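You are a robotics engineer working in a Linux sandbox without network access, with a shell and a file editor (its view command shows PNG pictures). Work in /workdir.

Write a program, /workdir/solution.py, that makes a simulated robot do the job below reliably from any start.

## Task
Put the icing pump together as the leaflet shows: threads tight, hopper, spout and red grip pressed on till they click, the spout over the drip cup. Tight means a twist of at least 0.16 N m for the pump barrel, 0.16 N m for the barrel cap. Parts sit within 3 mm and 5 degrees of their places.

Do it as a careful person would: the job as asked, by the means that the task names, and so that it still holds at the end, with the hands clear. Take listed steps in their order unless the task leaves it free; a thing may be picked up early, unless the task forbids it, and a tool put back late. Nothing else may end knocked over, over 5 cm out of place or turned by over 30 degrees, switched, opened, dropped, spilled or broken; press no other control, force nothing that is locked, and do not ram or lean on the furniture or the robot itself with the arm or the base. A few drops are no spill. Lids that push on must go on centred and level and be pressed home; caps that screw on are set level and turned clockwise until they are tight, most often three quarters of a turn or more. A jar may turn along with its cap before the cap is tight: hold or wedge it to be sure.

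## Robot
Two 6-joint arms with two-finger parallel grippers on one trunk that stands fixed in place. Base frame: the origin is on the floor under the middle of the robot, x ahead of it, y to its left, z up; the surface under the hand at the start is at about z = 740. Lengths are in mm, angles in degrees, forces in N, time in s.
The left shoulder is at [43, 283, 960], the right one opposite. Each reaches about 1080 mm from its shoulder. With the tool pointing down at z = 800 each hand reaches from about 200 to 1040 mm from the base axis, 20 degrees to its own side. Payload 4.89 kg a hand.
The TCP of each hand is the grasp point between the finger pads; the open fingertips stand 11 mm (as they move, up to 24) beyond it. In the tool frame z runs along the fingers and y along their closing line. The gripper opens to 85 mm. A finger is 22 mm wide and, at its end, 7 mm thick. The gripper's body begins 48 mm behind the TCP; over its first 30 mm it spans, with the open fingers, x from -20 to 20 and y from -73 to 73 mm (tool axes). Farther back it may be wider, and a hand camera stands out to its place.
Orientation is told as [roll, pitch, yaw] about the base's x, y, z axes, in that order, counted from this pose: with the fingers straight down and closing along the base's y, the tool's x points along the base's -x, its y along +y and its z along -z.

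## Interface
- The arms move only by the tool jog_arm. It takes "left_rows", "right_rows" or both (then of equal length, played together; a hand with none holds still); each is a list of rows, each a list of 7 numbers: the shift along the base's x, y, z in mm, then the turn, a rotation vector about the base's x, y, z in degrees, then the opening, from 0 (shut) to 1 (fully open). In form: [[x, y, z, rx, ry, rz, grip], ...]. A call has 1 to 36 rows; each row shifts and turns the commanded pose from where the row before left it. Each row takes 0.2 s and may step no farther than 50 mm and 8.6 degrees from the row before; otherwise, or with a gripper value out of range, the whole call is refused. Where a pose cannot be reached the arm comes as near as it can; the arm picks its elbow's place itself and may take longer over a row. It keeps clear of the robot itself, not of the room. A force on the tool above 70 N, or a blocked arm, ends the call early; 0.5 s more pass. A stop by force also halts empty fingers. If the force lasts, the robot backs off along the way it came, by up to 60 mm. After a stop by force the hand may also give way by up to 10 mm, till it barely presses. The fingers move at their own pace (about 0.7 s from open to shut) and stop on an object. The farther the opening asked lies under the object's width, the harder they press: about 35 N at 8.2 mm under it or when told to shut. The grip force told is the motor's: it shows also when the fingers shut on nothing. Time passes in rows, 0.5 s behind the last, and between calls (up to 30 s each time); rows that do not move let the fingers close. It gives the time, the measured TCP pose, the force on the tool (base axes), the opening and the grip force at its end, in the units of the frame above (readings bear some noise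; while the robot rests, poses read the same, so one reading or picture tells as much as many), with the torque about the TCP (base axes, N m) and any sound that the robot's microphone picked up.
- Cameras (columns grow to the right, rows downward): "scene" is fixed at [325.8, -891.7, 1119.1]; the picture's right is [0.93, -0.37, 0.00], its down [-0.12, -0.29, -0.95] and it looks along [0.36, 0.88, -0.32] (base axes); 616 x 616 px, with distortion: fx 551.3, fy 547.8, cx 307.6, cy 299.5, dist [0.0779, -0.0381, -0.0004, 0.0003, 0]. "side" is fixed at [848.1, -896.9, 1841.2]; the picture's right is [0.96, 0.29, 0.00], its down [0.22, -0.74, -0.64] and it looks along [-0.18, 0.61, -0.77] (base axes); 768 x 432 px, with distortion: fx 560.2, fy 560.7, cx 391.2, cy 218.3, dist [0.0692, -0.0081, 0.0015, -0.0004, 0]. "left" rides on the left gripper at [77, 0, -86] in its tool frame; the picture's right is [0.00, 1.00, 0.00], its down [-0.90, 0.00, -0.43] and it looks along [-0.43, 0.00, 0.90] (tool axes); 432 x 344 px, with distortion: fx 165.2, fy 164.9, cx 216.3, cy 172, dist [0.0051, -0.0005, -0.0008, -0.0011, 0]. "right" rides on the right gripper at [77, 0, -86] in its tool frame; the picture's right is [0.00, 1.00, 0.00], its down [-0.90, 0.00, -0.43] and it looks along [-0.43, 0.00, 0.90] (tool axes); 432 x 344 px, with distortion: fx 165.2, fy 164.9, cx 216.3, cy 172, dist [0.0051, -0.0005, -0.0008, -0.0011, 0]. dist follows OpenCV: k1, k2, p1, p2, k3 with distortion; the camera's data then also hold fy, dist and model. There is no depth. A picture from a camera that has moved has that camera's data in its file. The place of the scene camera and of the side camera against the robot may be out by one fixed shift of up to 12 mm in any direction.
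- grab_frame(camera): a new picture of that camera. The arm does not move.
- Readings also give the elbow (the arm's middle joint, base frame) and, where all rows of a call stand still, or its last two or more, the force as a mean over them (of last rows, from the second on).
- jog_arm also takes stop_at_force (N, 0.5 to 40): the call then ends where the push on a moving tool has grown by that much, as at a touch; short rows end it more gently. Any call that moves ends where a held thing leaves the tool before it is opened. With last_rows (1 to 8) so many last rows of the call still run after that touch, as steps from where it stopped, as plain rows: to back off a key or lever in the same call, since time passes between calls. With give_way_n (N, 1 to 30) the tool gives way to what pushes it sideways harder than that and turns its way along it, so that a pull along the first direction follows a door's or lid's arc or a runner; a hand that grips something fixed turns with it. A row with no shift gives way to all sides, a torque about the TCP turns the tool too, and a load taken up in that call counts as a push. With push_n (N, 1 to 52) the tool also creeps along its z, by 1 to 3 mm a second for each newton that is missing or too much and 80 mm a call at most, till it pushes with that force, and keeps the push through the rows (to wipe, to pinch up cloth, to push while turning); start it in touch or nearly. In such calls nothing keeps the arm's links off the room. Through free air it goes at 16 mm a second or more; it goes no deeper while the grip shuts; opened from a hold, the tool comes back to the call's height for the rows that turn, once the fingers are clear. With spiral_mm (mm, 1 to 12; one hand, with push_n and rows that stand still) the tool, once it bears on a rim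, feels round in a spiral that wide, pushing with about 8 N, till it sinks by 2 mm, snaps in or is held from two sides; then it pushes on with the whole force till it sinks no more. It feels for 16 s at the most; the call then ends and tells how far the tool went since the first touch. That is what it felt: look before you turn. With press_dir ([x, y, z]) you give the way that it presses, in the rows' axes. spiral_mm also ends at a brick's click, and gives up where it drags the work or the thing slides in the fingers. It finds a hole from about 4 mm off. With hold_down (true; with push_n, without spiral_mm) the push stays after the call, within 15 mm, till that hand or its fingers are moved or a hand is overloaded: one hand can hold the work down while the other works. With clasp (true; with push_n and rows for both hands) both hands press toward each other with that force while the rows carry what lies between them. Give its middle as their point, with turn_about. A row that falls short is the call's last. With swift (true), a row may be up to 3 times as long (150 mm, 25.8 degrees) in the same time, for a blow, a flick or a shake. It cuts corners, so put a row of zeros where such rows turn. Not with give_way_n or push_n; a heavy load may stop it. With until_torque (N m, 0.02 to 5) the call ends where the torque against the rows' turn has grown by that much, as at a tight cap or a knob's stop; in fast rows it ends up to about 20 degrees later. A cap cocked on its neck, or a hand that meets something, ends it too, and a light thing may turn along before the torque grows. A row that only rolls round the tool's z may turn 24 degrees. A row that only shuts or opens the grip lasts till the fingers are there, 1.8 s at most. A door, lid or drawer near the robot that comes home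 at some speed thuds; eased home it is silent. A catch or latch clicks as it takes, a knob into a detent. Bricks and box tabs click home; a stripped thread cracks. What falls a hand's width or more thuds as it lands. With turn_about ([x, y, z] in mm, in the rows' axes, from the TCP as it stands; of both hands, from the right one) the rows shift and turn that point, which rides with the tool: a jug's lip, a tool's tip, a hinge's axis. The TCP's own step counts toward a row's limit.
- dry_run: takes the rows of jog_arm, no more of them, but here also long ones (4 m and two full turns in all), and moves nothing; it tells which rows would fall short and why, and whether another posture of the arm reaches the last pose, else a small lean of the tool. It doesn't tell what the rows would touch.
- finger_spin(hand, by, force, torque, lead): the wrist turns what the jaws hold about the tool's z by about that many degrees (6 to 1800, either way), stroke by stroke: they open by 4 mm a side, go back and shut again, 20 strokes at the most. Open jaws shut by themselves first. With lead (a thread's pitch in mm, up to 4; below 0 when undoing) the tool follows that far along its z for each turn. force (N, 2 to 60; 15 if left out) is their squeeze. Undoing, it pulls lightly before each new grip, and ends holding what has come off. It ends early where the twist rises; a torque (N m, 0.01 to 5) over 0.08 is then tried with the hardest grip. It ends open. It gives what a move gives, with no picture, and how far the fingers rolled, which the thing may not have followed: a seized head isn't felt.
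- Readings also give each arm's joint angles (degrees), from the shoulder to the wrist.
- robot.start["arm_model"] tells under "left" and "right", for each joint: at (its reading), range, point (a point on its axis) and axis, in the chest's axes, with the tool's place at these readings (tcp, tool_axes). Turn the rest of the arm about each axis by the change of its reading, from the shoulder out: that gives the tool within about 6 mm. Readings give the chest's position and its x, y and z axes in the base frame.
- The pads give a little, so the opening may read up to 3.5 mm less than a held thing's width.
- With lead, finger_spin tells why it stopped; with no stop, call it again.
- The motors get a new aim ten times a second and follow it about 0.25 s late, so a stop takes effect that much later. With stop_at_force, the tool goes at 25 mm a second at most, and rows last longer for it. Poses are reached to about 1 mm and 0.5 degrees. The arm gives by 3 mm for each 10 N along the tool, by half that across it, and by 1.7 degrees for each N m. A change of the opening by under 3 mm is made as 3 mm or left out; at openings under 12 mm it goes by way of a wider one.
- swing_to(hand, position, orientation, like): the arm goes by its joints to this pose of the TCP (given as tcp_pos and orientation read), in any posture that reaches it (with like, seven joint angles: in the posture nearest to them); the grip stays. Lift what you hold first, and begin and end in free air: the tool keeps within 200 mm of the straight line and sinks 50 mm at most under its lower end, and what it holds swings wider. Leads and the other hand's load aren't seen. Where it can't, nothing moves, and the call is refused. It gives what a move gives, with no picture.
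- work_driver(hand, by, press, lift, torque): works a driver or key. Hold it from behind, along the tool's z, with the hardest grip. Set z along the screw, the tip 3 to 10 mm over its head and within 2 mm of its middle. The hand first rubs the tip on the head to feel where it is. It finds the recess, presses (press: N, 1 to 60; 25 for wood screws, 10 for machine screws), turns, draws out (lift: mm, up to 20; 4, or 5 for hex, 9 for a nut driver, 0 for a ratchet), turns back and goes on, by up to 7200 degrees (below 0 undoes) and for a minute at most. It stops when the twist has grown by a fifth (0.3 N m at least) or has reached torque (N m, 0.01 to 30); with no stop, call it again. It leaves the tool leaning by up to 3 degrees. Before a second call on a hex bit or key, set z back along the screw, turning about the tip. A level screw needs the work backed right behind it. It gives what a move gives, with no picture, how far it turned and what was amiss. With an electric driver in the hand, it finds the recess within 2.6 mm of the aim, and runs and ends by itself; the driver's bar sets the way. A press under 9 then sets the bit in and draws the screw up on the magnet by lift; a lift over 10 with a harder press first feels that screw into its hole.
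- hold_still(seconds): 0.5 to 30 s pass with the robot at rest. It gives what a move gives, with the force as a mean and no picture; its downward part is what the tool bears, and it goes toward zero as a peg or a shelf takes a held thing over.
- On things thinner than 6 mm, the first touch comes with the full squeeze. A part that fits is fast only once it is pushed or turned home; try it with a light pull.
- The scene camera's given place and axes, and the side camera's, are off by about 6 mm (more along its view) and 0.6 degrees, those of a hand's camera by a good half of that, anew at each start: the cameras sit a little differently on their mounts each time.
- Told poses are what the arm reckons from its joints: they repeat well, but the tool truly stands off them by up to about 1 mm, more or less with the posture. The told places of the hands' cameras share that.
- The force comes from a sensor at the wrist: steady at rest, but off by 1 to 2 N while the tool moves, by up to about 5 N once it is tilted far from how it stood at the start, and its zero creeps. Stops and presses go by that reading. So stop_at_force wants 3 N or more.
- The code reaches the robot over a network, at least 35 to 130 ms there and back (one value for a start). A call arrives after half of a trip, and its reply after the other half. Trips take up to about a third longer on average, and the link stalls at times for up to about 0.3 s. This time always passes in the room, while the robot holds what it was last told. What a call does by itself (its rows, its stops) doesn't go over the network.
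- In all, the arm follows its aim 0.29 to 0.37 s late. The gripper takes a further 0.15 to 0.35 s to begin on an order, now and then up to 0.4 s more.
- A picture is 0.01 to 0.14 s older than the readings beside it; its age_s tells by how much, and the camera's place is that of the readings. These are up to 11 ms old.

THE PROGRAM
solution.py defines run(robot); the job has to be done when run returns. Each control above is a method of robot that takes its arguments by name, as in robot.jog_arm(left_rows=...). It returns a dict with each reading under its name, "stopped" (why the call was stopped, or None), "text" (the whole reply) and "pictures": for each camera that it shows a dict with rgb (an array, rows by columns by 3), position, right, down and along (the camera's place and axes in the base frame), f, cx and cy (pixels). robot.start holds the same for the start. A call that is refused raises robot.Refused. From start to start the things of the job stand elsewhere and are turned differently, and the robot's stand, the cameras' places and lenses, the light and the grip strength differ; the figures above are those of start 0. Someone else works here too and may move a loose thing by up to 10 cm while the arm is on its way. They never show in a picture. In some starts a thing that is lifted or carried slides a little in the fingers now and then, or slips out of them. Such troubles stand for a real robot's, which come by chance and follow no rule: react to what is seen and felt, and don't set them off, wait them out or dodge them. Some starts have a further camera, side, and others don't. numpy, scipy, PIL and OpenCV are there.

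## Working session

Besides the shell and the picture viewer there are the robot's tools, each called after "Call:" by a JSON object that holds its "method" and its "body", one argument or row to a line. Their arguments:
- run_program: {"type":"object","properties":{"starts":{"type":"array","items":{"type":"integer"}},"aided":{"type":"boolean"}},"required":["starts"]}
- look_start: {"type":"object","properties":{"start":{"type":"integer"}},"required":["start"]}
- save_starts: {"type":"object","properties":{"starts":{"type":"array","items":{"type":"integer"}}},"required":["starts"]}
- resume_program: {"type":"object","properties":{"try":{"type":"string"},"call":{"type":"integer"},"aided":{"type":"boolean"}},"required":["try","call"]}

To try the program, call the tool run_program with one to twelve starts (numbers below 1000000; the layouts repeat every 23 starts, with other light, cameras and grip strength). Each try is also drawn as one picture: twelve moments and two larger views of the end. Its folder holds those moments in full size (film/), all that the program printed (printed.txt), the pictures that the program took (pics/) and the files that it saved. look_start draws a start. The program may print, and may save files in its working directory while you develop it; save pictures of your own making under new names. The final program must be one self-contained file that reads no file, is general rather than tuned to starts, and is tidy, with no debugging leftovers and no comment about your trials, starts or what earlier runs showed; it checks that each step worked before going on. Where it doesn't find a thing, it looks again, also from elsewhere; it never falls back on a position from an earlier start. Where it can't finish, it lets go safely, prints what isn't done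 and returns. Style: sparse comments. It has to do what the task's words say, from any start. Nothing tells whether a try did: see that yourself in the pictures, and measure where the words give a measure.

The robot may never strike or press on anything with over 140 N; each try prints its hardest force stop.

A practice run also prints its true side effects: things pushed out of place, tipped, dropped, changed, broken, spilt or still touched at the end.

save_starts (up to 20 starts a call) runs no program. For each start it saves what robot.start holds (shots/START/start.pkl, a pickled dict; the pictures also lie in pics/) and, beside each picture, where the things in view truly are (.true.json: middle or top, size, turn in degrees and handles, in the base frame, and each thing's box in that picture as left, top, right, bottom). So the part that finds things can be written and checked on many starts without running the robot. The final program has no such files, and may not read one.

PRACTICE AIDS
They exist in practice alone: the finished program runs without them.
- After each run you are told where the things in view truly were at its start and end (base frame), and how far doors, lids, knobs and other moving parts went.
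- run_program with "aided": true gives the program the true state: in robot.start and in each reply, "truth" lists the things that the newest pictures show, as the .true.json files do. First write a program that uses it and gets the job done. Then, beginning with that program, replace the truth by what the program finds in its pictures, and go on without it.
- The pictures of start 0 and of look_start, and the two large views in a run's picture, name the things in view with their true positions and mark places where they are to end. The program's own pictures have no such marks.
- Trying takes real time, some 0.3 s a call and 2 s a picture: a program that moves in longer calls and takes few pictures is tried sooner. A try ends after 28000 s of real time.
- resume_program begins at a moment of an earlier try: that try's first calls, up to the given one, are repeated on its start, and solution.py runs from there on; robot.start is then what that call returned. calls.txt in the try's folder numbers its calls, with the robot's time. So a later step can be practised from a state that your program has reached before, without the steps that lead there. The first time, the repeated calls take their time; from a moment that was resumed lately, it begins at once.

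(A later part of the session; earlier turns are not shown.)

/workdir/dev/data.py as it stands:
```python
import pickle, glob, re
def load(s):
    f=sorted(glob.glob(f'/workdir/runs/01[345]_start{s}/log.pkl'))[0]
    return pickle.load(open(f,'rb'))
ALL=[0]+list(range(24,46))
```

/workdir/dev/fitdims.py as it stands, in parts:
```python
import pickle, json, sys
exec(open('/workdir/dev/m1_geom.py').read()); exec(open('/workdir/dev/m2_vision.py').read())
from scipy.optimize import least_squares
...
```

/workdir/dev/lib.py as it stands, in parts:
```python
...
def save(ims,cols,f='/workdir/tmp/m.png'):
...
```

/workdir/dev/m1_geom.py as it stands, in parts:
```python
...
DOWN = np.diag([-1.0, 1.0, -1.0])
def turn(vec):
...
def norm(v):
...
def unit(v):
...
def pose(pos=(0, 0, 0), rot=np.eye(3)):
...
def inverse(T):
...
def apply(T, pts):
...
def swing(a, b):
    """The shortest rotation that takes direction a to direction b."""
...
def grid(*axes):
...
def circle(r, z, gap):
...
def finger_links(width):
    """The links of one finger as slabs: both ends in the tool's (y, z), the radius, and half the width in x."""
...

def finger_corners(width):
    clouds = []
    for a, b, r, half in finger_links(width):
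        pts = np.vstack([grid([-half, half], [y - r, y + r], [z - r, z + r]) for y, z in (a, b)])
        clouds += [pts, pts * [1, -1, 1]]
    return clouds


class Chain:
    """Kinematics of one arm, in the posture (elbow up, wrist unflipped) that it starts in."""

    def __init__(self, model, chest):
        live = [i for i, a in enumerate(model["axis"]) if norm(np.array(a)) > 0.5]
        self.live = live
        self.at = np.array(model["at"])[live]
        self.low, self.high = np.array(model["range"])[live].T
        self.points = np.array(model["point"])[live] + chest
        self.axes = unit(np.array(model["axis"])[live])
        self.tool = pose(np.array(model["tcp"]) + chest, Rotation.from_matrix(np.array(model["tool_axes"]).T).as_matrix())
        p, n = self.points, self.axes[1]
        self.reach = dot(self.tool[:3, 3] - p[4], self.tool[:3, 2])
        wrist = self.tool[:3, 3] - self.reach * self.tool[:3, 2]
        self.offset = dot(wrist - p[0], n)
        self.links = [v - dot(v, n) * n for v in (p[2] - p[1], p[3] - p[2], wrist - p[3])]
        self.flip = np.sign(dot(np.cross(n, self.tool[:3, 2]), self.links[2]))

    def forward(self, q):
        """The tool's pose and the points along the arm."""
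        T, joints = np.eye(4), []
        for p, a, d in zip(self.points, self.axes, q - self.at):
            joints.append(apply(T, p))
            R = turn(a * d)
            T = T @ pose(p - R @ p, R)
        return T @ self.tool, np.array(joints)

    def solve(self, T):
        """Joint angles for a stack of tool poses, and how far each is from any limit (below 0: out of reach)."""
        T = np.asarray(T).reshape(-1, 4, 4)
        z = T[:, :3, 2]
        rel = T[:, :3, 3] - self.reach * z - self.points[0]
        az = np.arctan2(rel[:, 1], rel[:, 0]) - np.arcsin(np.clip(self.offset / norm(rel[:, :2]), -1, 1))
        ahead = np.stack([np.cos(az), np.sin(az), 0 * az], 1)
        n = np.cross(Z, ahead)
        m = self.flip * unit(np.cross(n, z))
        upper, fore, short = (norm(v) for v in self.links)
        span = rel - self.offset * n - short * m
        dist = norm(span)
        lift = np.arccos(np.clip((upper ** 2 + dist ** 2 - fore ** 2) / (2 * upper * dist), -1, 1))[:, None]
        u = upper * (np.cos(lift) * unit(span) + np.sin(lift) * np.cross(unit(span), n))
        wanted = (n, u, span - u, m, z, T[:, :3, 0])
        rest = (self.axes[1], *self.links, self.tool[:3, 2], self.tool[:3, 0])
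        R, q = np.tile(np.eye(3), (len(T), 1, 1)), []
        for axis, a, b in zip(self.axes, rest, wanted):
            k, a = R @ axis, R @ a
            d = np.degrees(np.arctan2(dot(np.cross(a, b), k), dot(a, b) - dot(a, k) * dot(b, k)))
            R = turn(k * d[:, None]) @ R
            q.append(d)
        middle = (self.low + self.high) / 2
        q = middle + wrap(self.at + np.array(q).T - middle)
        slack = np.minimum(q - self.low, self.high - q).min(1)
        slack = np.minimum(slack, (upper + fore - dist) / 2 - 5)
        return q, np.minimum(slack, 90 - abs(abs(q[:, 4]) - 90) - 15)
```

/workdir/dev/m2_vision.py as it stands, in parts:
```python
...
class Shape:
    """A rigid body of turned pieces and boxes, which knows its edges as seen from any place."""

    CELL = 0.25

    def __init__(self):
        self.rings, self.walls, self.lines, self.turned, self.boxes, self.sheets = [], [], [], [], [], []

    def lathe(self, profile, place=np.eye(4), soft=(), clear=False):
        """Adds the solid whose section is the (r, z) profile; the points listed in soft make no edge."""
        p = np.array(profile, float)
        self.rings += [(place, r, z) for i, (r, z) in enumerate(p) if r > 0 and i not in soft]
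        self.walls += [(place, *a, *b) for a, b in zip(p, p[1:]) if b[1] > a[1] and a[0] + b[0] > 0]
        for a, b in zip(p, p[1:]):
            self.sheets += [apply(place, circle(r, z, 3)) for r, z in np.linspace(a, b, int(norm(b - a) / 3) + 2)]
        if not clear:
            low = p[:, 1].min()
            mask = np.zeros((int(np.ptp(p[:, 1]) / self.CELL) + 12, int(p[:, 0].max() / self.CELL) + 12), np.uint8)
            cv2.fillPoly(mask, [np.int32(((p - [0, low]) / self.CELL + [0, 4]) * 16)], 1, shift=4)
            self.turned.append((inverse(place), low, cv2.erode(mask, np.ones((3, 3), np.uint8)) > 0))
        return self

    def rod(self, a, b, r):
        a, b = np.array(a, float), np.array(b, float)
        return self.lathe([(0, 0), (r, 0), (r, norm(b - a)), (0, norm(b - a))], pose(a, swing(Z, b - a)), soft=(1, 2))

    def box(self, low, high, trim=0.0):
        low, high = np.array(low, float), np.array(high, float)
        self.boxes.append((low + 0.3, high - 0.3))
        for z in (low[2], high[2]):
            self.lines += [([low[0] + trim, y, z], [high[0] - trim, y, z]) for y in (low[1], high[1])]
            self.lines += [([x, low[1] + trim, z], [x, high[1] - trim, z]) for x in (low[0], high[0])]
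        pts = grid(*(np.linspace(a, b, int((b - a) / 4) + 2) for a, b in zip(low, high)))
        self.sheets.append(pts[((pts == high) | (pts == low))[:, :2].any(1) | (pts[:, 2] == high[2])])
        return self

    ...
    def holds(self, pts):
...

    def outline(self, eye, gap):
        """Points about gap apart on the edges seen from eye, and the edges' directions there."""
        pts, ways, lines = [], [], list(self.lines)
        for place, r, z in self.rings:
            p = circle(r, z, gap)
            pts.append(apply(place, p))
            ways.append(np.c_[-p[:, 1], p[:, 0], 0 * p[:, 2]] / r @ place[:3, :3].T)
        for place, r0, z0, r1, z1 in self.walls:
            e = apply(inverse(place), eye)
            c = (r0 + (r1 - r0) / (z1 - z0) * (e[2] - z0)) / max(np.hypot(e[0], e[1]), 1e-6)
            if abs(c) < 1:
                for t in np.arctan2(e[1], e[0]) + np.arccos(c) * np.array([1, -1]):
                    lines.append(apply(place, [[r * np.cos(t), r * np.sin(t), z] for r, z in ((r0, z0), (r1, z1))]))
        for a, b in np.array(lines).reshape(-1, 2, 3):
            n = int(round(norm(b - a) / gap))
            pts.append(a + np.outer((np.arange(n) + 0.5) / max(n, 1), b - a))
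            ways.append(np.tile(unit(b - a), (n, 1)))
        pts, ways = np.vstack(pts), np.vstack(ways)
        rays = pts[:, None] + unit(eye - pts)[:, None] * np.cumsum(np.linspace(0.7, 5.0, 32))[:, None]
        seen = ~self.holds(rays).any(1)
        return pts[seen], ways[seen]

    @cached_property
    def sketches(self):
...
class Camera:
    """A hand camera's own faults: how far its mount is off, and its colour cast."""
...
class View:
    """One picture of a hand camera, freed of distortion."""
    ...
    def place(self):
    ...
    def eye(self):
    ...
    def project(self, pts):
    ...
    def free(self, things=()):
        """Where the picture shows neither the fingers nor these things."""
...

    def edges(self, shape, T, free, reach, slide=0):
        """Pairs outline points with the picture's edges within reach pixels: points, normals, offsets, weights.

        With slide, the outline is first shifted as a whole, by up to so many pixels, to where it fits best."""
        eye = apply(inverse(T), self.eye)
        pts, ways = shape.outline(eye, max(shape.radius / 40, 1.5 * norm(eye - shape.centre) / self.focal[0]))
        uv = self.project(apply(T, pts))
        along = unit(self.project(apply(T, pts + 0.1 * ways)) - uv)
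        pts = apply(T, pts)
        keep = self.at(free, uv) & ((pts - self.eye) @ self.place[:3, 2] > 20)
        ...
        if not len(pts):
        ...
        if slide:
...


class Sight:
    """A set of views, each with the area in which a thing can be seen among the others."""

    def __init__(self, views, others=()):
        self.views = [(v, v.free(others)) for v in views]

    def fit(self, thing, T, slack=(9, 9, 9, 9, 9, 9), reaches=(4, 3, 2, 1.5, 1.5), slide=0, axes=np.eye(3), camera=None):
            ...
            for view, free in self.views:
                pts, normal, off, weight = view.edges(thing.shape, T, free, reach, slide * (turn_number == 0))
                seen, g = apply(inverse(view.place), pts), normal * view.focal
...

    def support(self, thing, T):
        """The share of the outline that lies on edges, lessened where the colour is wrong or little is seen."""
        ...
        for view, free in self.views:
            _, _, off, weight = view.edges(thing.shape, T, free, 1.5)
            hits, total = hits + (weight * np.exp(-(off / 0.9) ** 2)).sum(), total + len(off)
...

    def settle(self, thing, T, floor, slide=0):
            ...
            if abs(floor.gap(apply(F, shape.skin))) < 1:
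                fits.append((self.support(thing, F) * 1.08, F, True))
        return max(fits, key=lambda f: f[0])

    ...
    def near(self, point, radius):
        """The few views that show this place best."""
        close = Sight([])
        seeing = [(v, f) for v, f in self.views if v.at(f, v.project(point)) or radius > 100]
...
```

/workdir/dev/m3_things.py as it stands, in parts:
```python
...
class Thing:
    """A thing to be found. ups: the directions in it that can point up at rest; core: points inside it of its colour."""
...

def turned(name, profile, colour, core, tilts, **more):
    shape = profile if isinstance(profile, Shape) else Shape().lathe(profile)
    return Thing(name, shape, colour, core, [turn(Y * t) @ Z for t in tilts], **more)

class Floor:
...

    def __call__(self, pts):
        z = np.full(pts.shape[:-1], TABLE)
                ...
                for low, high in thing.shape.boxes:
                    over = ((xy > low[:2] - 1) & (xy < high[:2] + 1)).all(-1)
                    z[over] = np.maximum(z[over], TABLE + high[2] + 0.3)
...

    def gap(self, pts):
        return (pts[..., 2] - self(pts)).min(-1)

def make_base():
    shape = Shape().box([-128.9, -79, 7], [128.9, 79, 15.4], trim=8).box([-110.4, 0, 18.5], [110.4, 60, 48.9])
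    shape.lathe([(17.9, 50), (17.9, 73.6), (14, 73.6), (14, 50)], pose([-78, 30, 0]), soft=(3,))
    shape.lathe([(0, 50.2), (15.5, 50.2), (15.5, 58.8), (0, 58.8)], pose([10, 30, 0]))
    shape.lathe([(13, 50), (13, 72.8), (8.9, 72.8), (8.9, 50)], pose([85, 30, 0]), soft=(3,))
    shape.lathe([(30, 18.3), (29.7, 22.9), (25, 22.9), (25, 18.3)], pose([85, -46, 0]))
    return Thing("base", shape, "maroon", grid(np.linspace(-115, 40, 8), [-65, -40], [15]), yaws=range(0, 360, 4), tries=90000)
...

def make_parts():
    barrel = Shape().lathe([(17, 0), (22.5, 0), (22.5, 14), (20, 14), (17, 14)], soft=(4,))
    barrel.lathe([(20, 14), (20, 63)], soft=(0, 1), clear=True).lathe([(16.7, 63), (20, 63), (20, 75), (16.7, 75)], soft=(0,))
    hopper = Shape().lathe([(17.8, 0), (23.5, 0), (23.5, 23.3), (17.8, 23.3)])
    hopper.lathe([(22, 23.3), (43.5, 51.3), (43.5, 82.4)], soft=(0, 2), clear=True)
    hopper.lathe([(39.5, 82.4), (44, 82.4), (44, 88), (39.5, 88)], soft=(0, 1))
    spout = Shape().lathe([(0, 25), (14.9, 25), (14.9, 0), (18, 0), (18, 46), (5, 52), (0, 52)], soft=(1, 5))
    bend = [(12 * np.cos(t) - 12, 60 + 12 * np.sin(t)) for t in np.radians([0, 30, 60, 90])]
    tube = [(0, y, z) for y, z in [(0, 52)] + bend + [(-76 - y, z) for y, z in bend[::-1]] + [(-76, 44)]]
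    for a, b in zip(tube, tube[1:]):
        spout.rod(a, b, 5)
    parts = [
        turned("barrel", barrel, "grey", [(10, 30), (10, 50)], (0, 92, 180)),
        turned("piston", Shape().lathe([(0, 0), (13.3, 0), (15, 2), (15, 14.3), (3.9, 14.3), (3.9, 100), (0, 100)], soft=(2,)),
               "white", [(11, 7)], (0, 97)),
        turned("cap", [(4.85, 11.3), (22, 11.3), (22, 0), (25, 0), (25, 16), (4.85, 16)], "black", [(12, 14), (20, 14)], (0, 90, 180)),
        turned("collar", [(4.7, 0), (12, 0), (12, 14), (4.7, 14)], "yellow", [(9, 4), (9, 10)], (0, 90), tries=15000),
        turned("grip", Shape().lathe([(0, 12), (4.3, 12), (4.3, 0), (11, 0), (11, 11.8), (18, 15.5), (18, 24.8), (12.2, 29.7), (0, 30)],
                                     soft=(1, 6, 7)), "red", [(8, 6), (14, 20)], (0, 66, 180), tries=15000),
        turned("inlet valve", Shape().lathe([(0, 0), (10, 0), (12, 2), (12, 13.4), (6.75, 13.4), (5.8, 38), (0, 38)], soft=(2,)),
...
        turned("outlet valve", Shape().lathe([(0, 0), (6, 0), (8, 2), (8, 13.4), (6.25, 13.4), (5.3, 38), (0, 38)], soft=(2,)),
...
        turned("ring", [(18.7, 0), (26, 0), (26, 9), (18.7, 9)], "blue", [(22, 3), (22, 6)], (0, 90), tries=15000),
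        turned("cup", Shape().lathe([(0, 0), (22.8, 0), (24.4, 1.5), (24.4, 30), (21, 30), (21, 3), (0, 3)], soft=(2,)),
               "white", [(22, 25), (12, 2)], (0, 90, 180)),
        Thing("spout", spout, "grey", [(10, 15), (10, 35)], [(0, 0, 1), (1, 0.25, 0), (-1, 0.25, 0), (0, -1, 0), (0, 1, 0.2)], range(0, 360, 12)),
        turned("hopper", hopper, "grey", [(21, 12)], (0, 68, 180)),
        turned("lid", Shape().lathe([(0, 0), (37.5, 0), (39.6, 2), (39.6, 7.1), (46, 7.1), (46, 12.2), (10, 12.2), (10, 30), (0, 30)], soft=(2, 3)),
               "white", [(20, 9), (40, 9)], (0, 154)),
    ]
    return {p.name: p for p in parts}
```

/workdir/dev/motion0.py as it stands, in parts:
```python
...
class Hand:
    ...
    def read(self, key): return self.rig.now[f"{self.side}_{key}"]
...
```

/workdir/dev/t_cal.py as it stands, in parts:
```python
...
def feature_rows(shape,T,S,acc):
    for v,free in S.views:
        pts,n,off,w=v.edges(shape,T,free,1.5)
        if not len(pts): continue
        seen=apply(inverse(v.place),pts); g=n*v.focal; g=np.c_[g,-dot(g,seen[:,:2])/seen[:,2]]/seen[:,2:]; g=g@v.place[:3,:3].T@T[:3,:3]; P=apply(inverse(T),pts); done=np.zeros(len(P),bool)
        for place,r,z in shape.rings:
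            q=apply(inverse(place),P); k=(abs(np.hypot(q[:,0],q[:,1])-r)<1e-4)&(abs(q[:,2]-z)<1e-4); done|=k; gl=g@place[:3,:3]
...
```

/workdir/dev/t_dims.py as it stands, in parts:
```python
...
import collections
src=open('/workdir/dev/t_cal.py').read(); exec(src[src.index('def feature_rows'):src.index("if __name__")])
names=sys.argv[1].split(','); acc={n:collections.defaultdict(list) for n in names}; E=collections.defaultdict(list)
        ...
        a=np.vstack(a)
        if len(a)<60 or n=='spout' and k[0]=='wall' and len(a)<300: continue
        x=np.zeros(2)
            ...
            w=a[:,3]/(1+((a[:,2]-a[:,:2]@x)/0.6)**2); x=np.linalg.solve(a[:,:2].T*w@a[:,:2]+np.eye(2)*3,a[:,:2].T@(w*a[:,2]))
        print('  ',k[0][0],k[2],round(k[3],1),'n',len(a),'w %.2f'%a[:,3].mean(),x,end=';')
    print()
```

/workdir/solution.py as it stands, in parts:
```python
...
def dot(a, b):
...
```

```bash
cd /workdir; python - <<'E'
s=open('dev/m2_vision.py').read()
s=s.replace('''        """Adds the solid whose section is the (r, z) profile; the points listed in soft make no edge."""
        p = np.array(profile, float)
        self.rings += [(place, r, z) for i, (r, z) in enumerate(p) if r > 0 and i not in soft]
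''','''        """Adds the solid whose section is the (r, z) profile. Corners listed in soft show only against the background."""
        p = np.array(profile, float)
        faces = unit(np.roll(p, -1, 0) - p)[:, ::-1] * [1, -1]
        for i, (corner, a, b) in enumerate(zip(p, np.roll(faces, 1, 0), faces)):
            rounding = 0.0 if i in soft or clear else self.BEVEL * (a[0] * b[1] - a[1] * b[0])
            if corner[0] > 0:
                self.rings.append((place, *(corner - rounding * (a + b)), (a, b) if i in soft else None))
''')
s=s.replace("    CELL = 0.25\n","    CELL, BEVEL = 0.25, 0.3\n")
s=s.replace('''        for place, r, z in self.rings:
            p = circle(r, z, gap)
''','''        for place, r, z, faces in self.rings:
            p = circle(r, z, gap)
            if faces:
                ray = apply(inverse(place), eye) - p
                ray = np.c_[dot(ray[:, :2], p[:, :2]) / r, ray[:, 2]]
                p = p[(ray @ faces[0]) * (ray @ faces[1]) < 0]
''')
s=s.replace('''        rays = pts[:, None] + unit(eye - pts)[:, None] * np.cumsum(np.linspace(0.7, 5.0, 32))[:, None]''','''        rays = pts[:, None] + unit(eye - pts)[:, None] * np.cumsum(np.linspace(0.9, 5.0, 32))[:, None]''')
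s=s.replace("cv2.erode(mask, np.ones((3, 3), np.uint8)) > 0))","cv2.erode(mask, np.ones((5, 5), np.uint8)) > 0))")
s=s.replace('''        return self.lathe([(0, 0), (r, 0), (r, norm(b - a)), (0, norm(b - a))], pose(a, swing(Z, b - a)), soft=(1, 2))''','''        self.lathe([(0, 0), (r, 0), (r, norm(b - a)), (0, norm(b - a))], pose(a, swing(Z, b - a)))
        del self.rings[-2:]''')
s=s.replace("fits.append((self.support(thing, F) * 1.08, F, True))","fits.append((self.support(thing, F) * 1.1, F, True))")
open('dev/m2_vision.py','w').write(s)
s=open('dev/m3_things.py').read()
a=s.index('def make_parts'); 
s=s[:a]+'''def make_parts():
    barrel = Shape().lathe([(16.7, 0), (22.4, 0), (22.4, 14.2), (19.9, 14.2), (16.7, 14.2)], soft=(4,))
    barrel.lathe([(19.9, 14), (19.9, 63)], soft=(0, 1), clear=True).lathe([(16.4, 62.7), (19.9, 62.7), (19.9, 75), (16.4, 75)], soft=(0,))
    piston = Shape().lathe([(0, 0), (13.5, 0), (15.2, 2), (15.2, 14.3), (3.85, 14.3), (3.85, 99.5), (0, 99.5)], soft=(2,))
    cap = Shape().lathe([(4.6, 11.5), (22, 11.5), (22, 0), (24.8, 0), (24.8, 15.9), (4.3, 15.9)])
    collar = Shape().lathe([(4.2, 0), (11.8, 0), (11.8, 13.9), (4.2, 13.9)])
    grip = Shape().lathe([(0, 12), (4.3, 12), (4.3, 0), (11, 0), (11, 11.8), (16.5, 14), (17.8, 16.5), (17.8, 22.5), (16.5, 26),
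                          (12.2, 29), (0, 30)], soft=(1, 5, 6, 7, 8, 9))
    inlet = Shape().lathe([(0, 0), (10, 0), (11.9, 2), (11.9, 12), (6.5, 13.4), (6, 37.7), (0, 37.7)], soft=(2,))
    outlet = Shape().lathe([(0, 0), (6, 0), (8, 2), (8, 12), (6.2, 13.4), (5.5, 37.7), (0, 37.7)], soft=(2,))
    ring = Shape().lathe([(18.5, 0), (25.9, 0), (25.9, 8.6), (18.5, 8.2)])
    cup = Shape().lathe([(0, 0), (22.8, 0), (24.4, 1.5), (24.6, 30.1), (20.7, 30.1), (21, 3.5), (0, 3.5)], soft=(2,))
    spout = Shape().lathe([(0, 25), (15, 25), (15, 0), (17.9, 0), (17.9, 44), (16.8, 46.3), (5, 52), (0, 52)], soft=(1, 4, 6))
    bend = [(12 * np.cos(t) - 12, 60 + 12 * np.sin(t)) for t in np.radians([0, 30, 60, 90])]
    tube = [(0, y, z) for y, z in [(0, 52)] + bend + [(-76 - y, z) for y, z in bend[::-1]] + [(-76, 44)]]
    for a, b in zip(tube, tube[1:]):
        spout.rod(a, b, 4.9)
    hopper = Shape().lathe([(18, 0), (23.4, 0), (23.5, 23.2), (17.9, 23.1)])
    hopper.lathe([(22.3, 23.3), (43.4, 50.4), (43.5, 82.4)], soft=(0, 2), clear=True)
    hopper.lathe([(39.9, 82.4), (44.3, 82.4), (44.3, 88.2), (39.9, 88.2)], soft=(0, 1))
    lid = Shape().lathe([(0, 0), (37.5, 0), (39.6, 2), (39.6, 7.5), (46, 7.5), (46.2, 12), (9.2, 12), (9.8, 30.2), (0, 30.2)], soft=(2, 3))
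    parts = [
        turned("barrel", barrel, "grey", [(10, 30), (10, 50)], (0, 92, 180)),
        turned("piston", piston, "white", [(11, 7)], (0, 97)),
        turned("cap", cap, "black", [(12, 14), (20, 14)], (0, 90, 180)),
        turned("collar", collar, "yellow", [(9, 4), (9, 10)], (0, 90), tries=15000),
        turned("grip", grip, "red", [(8, 6), (14, 20)], (0, 66, 180), tries=15000),
        turned("inlet valve", inlet, "red", [(8, 7), (3, 28)], (0, 103, 180), tries=15000),
        turned("outlet valve", outlet, "green", [(5, 7), (3, 28)], (0, 96, 180), tries=15000),
        turned("ring", ring, "blue", [(22, 3), (22, 6)], (0, 90), tries=15000),
        turned("cup", cup, "white", [(22, 25), (12, 2)], (0, 90, 180)),
        Thing("spout", spout, "grey", [(10, 15), (10, 35)], [(0, 0, 1), (1, 0.17, 0), (-1, 0.17, 0)], range(0, 360, 12), tries=90000),
        turned("hopper", hopper, "grey", [(21, 12)], (0, 68, 180)),
        turned("lid", lid, "white", [(20, 9), (40, 9)], (0, 154)),
    ]
    return {p.name: p for p in parts}
'''
s=s.replace('''def turned(name, profile, colour, core, tilts, **more):
    shape = profile if isinstance(profile, Shape) else Shape().lathe(profile)
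''','''def turned(name, shape, colour, core, tilts, **more):
''')
s=s.replace("[(17.9, 50), (17.9, 73.6), (14, 73.6), (14, 50)]","[(18, 49.8), (18.1, 73.9), (13.7, 73.9), (13.7, 49.8)]").replace("[(0, 50.2), (15.5, 50.2), (15.5, 58.8), (0, 58.8)]","[(0, 49.9), (15.6, 49.9), (15.7, 59), (0, 59)]").replace("[(13, 50), (13, 72.8), (8.9, 72.8), (8.9, 50)]","[(13.1, 49.8), (13.2, 73.1), (8.6, 73.1), (8.6, 49.8)]").replace("[(30, 18.3), (29.7, 22.9), (25, 22.9), (25, 18.3)]","[(30.3, 18), (30, 23.2), (24.7, 23.2), (24.7, 18)]")
open('dev/m3_things.py','w').write(s)
s=open('dev/t_cal.py').read()
s=s.replace("for place,r,z in shape.rings","for place,r,z,_ in shape.rings"); open('dev/t_cal.py','w').write(s)
s=open('dev/t_dims.py').read()
s=s.replace("k[2],round(k[3],1)","round(k[2],1),round(k[3],1)").replace("if len(a)<60 or","if len(a)<60 or k[0]=='wall' and n!='grip' or"); open('dev/t_dims.py','w').write(s)
E
export OMP_NUM_THREADS=1 OPENBLAS_NUM_THREADS=1; python dev/t_dims.py "barrel,spout,piston,cap,collar,grip" > tmp/pa.txt & python dev/t_dims.py "inlet valve,outlet valve,ring,cup,hopper,lid" > tmp/pb.txt; wait; cat tmp/pa.txt tmp/pb.txt;  python dev/t_cal.py 0 24 25 26 27 28 | grep -v line | cut -c1-100 | tail -21
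```

```text
== barrel 21 mean [-0.02  0.14 -0.33  0.12  0.42  1.  ] sd [0.58 0.69 0.62 0.56 0.06]
   r 17.0 0.3 n 1521 w 0.66 [-0.19  0.08];   r 22.1 0.3 n 2836 w 0.70 [-0.15 -0.21];   r 22.1 13.9 n 3416 w 0.57 [-0.03 -0.02];   r 19.9 14.2 n 2432 w 0.55 [-0.41  0.15];   r 16.7 14.2 n 1048 w 0.78 [ 0.79 -0.03];   r 19.9 14.0 n 2409 w 0.56 [-0.37  0.21];   r 19.9 63.0 n 3087 w 0.55 [-0.42 -0.08];   r 16.4 62.7 n 1114 w 0.72 [0.14 0.44];   r 19.6 63.0 n 2951 w 0.56 [-0.16 -0.1 ];   r 19.6 74.7 n 2574 w 0.71 [0.04 0.1 ];   r 16.7 74.7 n 1727 w 0.64 [-0.08  0.14];
== spout 20 mean [ 0.17  0.01 -0.15 -0.84  0.45  1.  ] sd [0.95 0.52 0.88 1.71 0.07]
   r 15.3 0.3 n 1151 w 0.72 [ 0.52 -0.06];   r 17.6 0.3 n 2233 w 0.67 [-0.12 -0.08];   r 17.9 44.0 n 240 w 0.64 [-0.48 -0.02];   r 16.5 46.1 n 1942 w 0.62 [0.16 0.1 ];   r 5.0 52.0 n 119 w 0.38 [-0.03 -0.8 ];
== piston 23 mean [ 0.01  0.28 -0.25  0.    0.67  1.  ] sd [0.54 0.66 0.01 0.   0.06]
   r 13.3 0.4 n 170 w 0.67 [ 0.4  -0.18];   r 15.2 2.0 n 1772 w 0.72 [-0.3  -0.58];   r 14.9 14.0 n 3758 w 0.95 [0.36 0.  ];   r 4.2 14.6 n 759 w 0.78 [-0.43  0.51];   r 3.6 99.2 n 794 w 0.74 [ 0.22 -0.5 ];
== cap 23 mean [-0.    0.19 -0.19  0.03  0.76  0.96] sd [0.47 0.68 0.33 0.91 0.06]
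   r 4.9 11.8 n 402 w 0.84 [0.48 1.  ];   r 24.5 0.3 n 2507 w 0.97 [-0.13  0.26];   r 24.5 15.6 n 5434 w 0.95 [-0.03 -0.15];   r 4.6 15.6 n 1012 w 0.96 [-0.21 -0.41];
== collar 23 mean [-0.08  0.23 -0.07  0.    0.69  1.  ] sd [0.64 0.68 0.17 0.   0.08]
   r 4.5 0.3 n 296 w 0.57 [0.26 0.14];   r 11.5 0.3 n 1514 w 0.90 [-0.26 -0.04];   r 11.5 13.6 n 2394 w 0.92 [ 0.37 -0.15];   r 4.5 13.6 n 842 w 0.95 [-0.31 -0.42];
== grip 23 mean [-0.03  0.21  0.01  0.    0.75  1.  ] sd [0.76 0.77 0.01 0.   0.06]
   r 10.7 0.3 n 683 w 0.91 [0.02 0.43];   r 11.4 11.5 n 67 w 0.76 [-0.56 -0.22];   r 16.5 14.0 n 426 w 0.77 [0.13 0.05];   r 17.8 16.5 n 1385 w 0.97 [-0.16 -0.26];   r 17.8 22.5 n 1216 w 1.00 [-0.01  1.35];   r 16.5 26.0 n 1017 w 0.99 [ 0.93 -1.33];   w 11.0 0.0 n 70 w 0.62 [-0.4  0. ];   w 16.5 14.0 n 85 w 0.92 [0.08 0.  ];   w 17.8 16.5 n 450 w 0.99 [-0.14  0.  ];   w 17.8 22.5 n 215 w 0.99 [0.5 0. ];
== inlet valve 23 mean [-0.18  0.07 -0.12 -0.05  0.64  1.  ] sd [0.47 0.53 0.16 0.13 0.05]
   r 9.8 0.4 n 355 w 0.83 [-0.07 -0.31];   r 11.9 2.0 n 1064 w 0.97 [-0.12  0.35];   r 11.5 11.7 n 1989 w 0.85 [ 0.41 -0.4 ];   r 6.9 13.7 n 872 w 0.72 [-0.74 -0.66];   r 5.7 37.4 n 1145 w 0.84 [ 0.36 -0.55];
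== outlet valve 23 mean [-0.07  0.   -0.15  0.    0.59  1.  ] sd [0.37 0.48 0.   0.   0.05]
   r 8.0 2.0 n 963 w 0.95 [-0.05  0.15];   r 7.6 11.8 n 1426 w 0.76 [ 0.24 -0.62];   r 6.6 13.6 n 1098 w 0.76 [0.2 0.3];   r 5.2 37.4 n 1310 w 0.83 [ 0.32 -0.31];
== ring 23 mean [-0.22  0.09  0.3   0.    0.86  1.  ] sd [0.47 0.46 0.02 0.   0.04]
   r 18.8 0.3 n 2329 w 0.94 [0.05 0.19];   r 25.6 0.3 n 2412 w 0.99 [ 0.01 -0.2 ];   r 25.6 8.3 n 5948 w 1.00 [0.17 0.1 ];   r 18.8 7.9 n 4408 w 1.00 [-0.17 -0.19];
== cup 23 mean [-0.11  0.16  0.1   0.01  0.8   0.96] sd [0.4  0.44 0.16 0.07 0.05]
   r 24.4 1.5 n 2394 w 0.82 [-0.12  0.84];   r 24.3 29.8 n 5987 w 0.97 [0.2  0.01];   r 21.0 29.8 n 5174 w 1.00 [-0.06 -0.15];   r 20.7 3.8 n 2502 w 0.59 [ 0.52 -0.03];
== hopper 23 mean [-0.28 -0.12  0.2   0.02  0.49  0.96] sd [0.56 0.48 0.18 0.09 0.04]
   r 18.3 0.3 n 2133 w 0.75 [0.11 0.44];   r 23.1 0.3 n 1689 w 0.56 [ 0.11 -0.28];   r 23.2 22.9 n 5367 w 0.60 [0.16 0.34];   r 18.2 22.8 n 4288 w 0.97 [-0.02  0.15];   r 22.3 23.3 n 4826 w 0.60 [0.97 0.13];   r 43.4 50.4 n 9309 w 0.78 [-0.06 -0.29];   r 43.5 82.4 n 668 w 0.75 [-0.56 -0.44];   r 39.9 82.4 n 5786 w 0.19 [0.87 0.73];   r 44.3 82.4 n 3496 w 0.84 [-0.    1.11];   r 44.0 87.9 n 9878 w 0.92 [0.42 0.1 ];   r 40.2 87.9 n 9099 w 0.76 [0.44 0.13];
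== lid 23 mean [ 0.27  0.08 -0.75 -0.24  0.53  0.87] sd [0.35 0.55 1.35 1.88 0.07]
   r 37.4 0.4 n 143 w 0.87 [-0.06  0.54];   r 39.6 2.0 n 94 w 1.00 [-0.11  0.17];   r 45.7 7.8 n 3154 w 0.98 [-0.1   1.03];   r 45.9 11.7 n 9966 w 0.83 [ 0.11 -0.85];   r 9.5 12.3 n 1220 w 0.80 [-0.72  0.22];   r 9.5 29.9 n 2056 w 0.59 [ 0.04 -0.58];
ring [-78.  30.] 17.700005165111396 50.10124220927919 n 1092 w 0.79 d [0.08 0.16] sd 0.42
ring [-78.  30.] 17.800005165111397 73.60124737441284 n 2226 w 0.73 d [ 0.07 -0.06] sd 0.63
ring [-78.  30.] 14.0 73.60000000000001 n 1769 w 0.92 d [0.11 0.38] sd 0.80
ring [-78.  30.] 13.7 49.8 n 652 w 0.49 d [-0.39  0.63] sd 0.67
ring [10. 30.] 15.300036223134509 50.20327819312627 n 885 w 0.89 d [-0.02 -0.05] sd 0.47
ring [10. 30.] 15.400036223134508 58.703314417354285 n 2033 w 0.80 d [0.17 0.33] sd 0.60
ring [85. 30.] 12.800005525879536 50.101284766979354 n 852 w 0.80 d [-0.06  0.08] sd 0.45
ring [85. 30.] 12.900005525879536 72.80129029288433 n 1599 w 0.68 d [0.08 0.6 ] sd 0.65
ring [85. 30.] 8.9 72.8 n 1129 w 0.95 d [ 0.02 -0.24] sd 0.68
ring [85. 30.] 8.6 49.8 n 208 w 0.53 d [0.49 0.41] sd 0.71
ring [ 85. -46.] 30.000995208256544 18.282251706055945 n 1841 w 0.94 d [0.29 0.43] sd 0.46
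ring [ 85. -46.] 29.700995208256543 22.883247741050578 n 3904 w 0.88 d [-0.1   0.52] sd 0.65
ring [ 85. -46.] 25.0 22.9 n 3285 w 0.92 d [-0.02  0.08] sd 0.69
ring [ 85. -46.] 25.0 18.3 n 1930 w 0.98 d [-0.05  0.51] sd 0.31
wall [-78.  30.   0.] 18.0 49.8 n 972 w 0.75 d [-0.15  0.  ] sd 0.57
wall [10. 30.  0.] 15.6 49.9 n 318 w 0.86 d [-0.19  0.  ] sd 0.47
wall [85. 30.  0.] 13.1 49.8 n 989 w 0.79 d [-0.26  0.  ] sd 0.51
wall [ 85. -46.   0.] 30.3 18.0 n 161 w 0.87 d [-0.05  0.  ] sd 0.52
mean [-0.05  0.47 -0.11  1.31  0.21 -1.01  0.02  0.02 -0.01] 
sd [0.48 0.67 0.28 2.19 2.23 4.86 0.23 0.22 0.22] 
L-R sd [0.74 0.71 0.13]
```

```bash
cd /workdir; python - <<'E'
s=open('dev/m2_vision.py').read()
s=s.replace("            if corner[0] > 0:\n","            if corner[0] > 0 and not (clear and i in soft):\n")
s=s.replace('''        pts = grid(*(np.linspace(a, b, int((b - a) / 4) + 2) for a, b in zip(low, high)))
        self.sheets.append(pts[((pts == high) | (pts == low))[:, :2].any(1) | (pts[:, 2] == high[2])])
''','''        self.sheets.append(grid(*zip(low, high)))
''')
s=s.replace('''    def outline(self, eye, gap):
        """Points about gap apart on the edges seen from eye, and the edges' directions there."""''','''    def outline(self, eye, gap, covers=()):
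        """Points about gap apart on the edges seen from eye, and their directions. covers: (shape, way into its frame)."""''')
s=s.replace('''        seen = ~self.holds(rays).any(1)
''','''        seen = ~self.holds(rays).any(1)
        for shape, into in covers:
            seen[seen] = ~shape.holds(apply(into, rays[seen])).any(1)
''')
s=s.replace("    def edges(self, shape, T, free, reach, slide=0):","    def edges(self, shape, T, free, covers, reach, slide=0):")
s=s.replace("        pts, ways = shape.outline(eye, max(shape.radius / 40, 1.5 * norm(eye - shape.centre) / self.focal[0]))\n","        gap = max(shape.radius / 40, 1.5 * norm(eye - shape.centre) / self.focal[0])\n        pts, ways = shape.outline(eye, gap, [(c.shape, inverse(c.pose) @ T) for c in covers])\n")
s=s.replace('''    """A set of views, each with the area in which a thing can be seen among the others."""

    def __init__(self, views, others=()):
        self.views = [(v, v.free(others)) for v in views]
''','''    """Views in which to find a thing. The others are blanked out; covers only hide what lies behind them."""

    def __init__(self, views, others=(), covers=()):
        self.views, self.covers = [(v, v.free(others)) for v in views], covers
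''')
s=s.replace("view.edges(thing.shape, T, free, reach,","view.edges(thing.shape, T, free, self.covers, reach,").replace("view.edges(thing.shape, T, free, 1.5)","view.edges(thing.shape, T, free, self.covers, 1.5)").replace("close = Sight([])","close = Sight([], covers=self.covers)")
open('dev/m2_vision.py','w').write(s)
s=open('dev/t_cal.py').read().replace("v.edges(shape,T,free,1.5)","v.edges(shape,T,free,(),1.5)"); open('dev/t_cal.py','w').write(s)

s=open('dev/m3_things.py').read()
s=s.replace("(17.8, 22.5), (16.5, 26),","(17.9, 23.3), (16.8, 25.5),").replace("(39.6, 7.5), (46, 7.5), (46.2, 12), (9.2, 12), (9.8, 30.2), (0, 30.2)","(39.6, 8), (46, 8), (46.2, 11.6), (9, 11.6), (9.8, 30), (0, 30)").replace("[(39.9, 82.4), (44.3, 82.4), (44.3, 88.2), (39.9, 88.2)], soft=(0, 1)","[(44.5, 83.4), (44.6, 88.2), (40.2, 88.2), (43.5, 83.4)], soft=(0, 3)").replace("(43.5, 82.4)]","(43.5, 83.4)]")
s=s.replace('''    def __call__(self, pts):''','''    def __call__(self, pts, margin=1.0):''').replace("low[:2] - 1) & (xy < high[:2] + 1)","low[:2] - margin) & (xy < high[:2] + margin)")
s=s.replace('''    def gap(self, pts):
        return (pts[..., 2] - self(pts)).min(-1)''','''    def gap(self, pts, margin=0.0):
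        return (pts[..., 2] - self(pts, margin)).min(-1)''')
open('dev/m3_things.py','w').write(s)

s=open('dev/m1_geom.py').read()
a=s.index('def finger_corners'); b=s.index('class Chain')
s=s[:a]+'''def finger_corners(width):
    clouds = []
    for a, b, r, half in finger_links(width):
        pts = np.vstack([grid([-half, 0, half], [y - r, y + r], [z - r, z + r]) for y, z in (a, b)])
        clouds += [pts, pts * [1, -1, 1]]
    return np.array(clouds)


# balls (x, y, z, radius) round the gripper's body, its camera and the wrist
BODY = np.array([(0, y, -100, 36) for y in (-12, 12)] + [(0, 0, z, 48) for z in range(-125, -250, -30)]
                + [(82, 0, -96, 27), (55, 0, -112, 16), (-45, 0, -105, 20)], float)


def hand_distance(pts, width):
    """How near these points, given in the tool's frame, come to the hand."""
    if not len(pts):
        return np.inf
    least = (norm(pts[:, None] - BODY[:, :3]) - BODY[:, 3]).min()
    pts = pts[(abs(pts[:, 0]) < 45) & (pts[:, 2] < 50)]
    yz = np.c_[abs(pts[:, 1]), pts[:, 2]]
    for a, b, r, half in finger_links(width) if len(pts) else ():
        way = np.subtract(b, a)
        side = norm(yz - a - np.clip((yz - a) @ way / (way @ way), 0, 1)[:, None] * way) - r
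        least = min(least, np.hypot(np.maximum(side, 0), np.maximum(abs(pts[:, 0]) - half, 0)).min())
    return least


'''+s[b:]
s=s.replace('''        """The tool's pose and the points along the arm."""
        T, joints = np.eye(4), []
        for p, a, d in zip(self.points, self.axes, q - self.at):
            joints.append(apply(T, p))
            R = turn(a * d)
            T = T @ pose(p - R @ p, R)
        return T @ self.tool, np.array(joints)
''','''        """The tool's rotations for a stack of joint angles."""
        R = np.eye(3)
        for axis, d in zip(self.axes, (q - self.at).T):
            R = R @ turn(np.outer(d, axis))
        return R @ self.tool[:3, :3]
''')
s=s.replace('''        """Joint angles for a stack of tool poses, and how far each is from any limit (below 0: out of reach)."""''','''        """For a stack of tool poses: joint angles, the room to any limit (below 0: out of reach) and the wrist's joints."""''')
s=s.replace('''        return q, np.minimum(slack, 90 - abs(abs(q[:, 4]) - 90) - 15)''','''        wrist = self.points[0] + np.stack([rel, rel - short * m, span, 0.7 * span + 0.3 * u], 1)
        return q, np.minimum(slack, 90 - abs(abs(q[:, 4]) - 90) - 15), wrist''')
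s=s.replace("        self.live = live\n","")
open('dev/m1_geom.py','w').write(s)
E
cat > dev/t_grip.py <<'E'
exec(open('/workdir/dev/lib.py').read())
ims=[]
for s,side in((0,'right'),(5,'right'),(21,'right')):
    st=pickle.load(open(f'/workdir/shots/{s}/start.pkl','rb')); v=View(st['pictures']['scene'],Camera(),85); im=np.uint8(v.rgb*255).copy()
    T=pose(st[side+'_tcp_pos'],Rotation.from_euler('xyz',st[side+'_orientation'],degrees=True).as_matrix()@DOWN); ch=Chain(st['arm_model'][side],np.array(st['chest position']))
    q,sl,w=ch.solve(T); 
    for c,r in [(apply(T,b[:3]),b[3]) for b in BODY]+[(p,65) for p in w[0]]:
        z=(c-v.eye)@v.place[:3,2]; cv2.circle(im,tuple(np.int32(v.project(c))),int(r*v.focal[0]/z),(255,0,255))
    for c in finger_corners(85): cv2.polylines(im,[cv2.convexHull(np.int32(v.project(apply(T,c))))],True,(0,255,0))
    u=int(np.clip(v.project(T[:3,3])[0]-170,0,276)); ims.append(cv2.resize(im[:300,u:u+340],None,fx=1.4,fy=1.4))
print(q,sl,w[0],abs(ch.forward(q)[0]-T[:3,:3]).max(),ch.reach,ch.low,ch.high); save(ims,3)
E
python dev/t_grip.py
```

```text
[[-18.88  -7.68 117.11 109.3   89.94 -18.97]] [46.89] [[ 493.92 -426.72 1250.63]
 [ 399.33 -394.39 1250.85]
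 [ 355.99 -521.2  1250.85]
 [ 251.06 -485.34 1289.94]] 3.7830476635764693e-07 242.1319944517509 [-170.  -95.    2.  -66. -170. -175.] [170. 112. 164. 273. 170. 175.]
```

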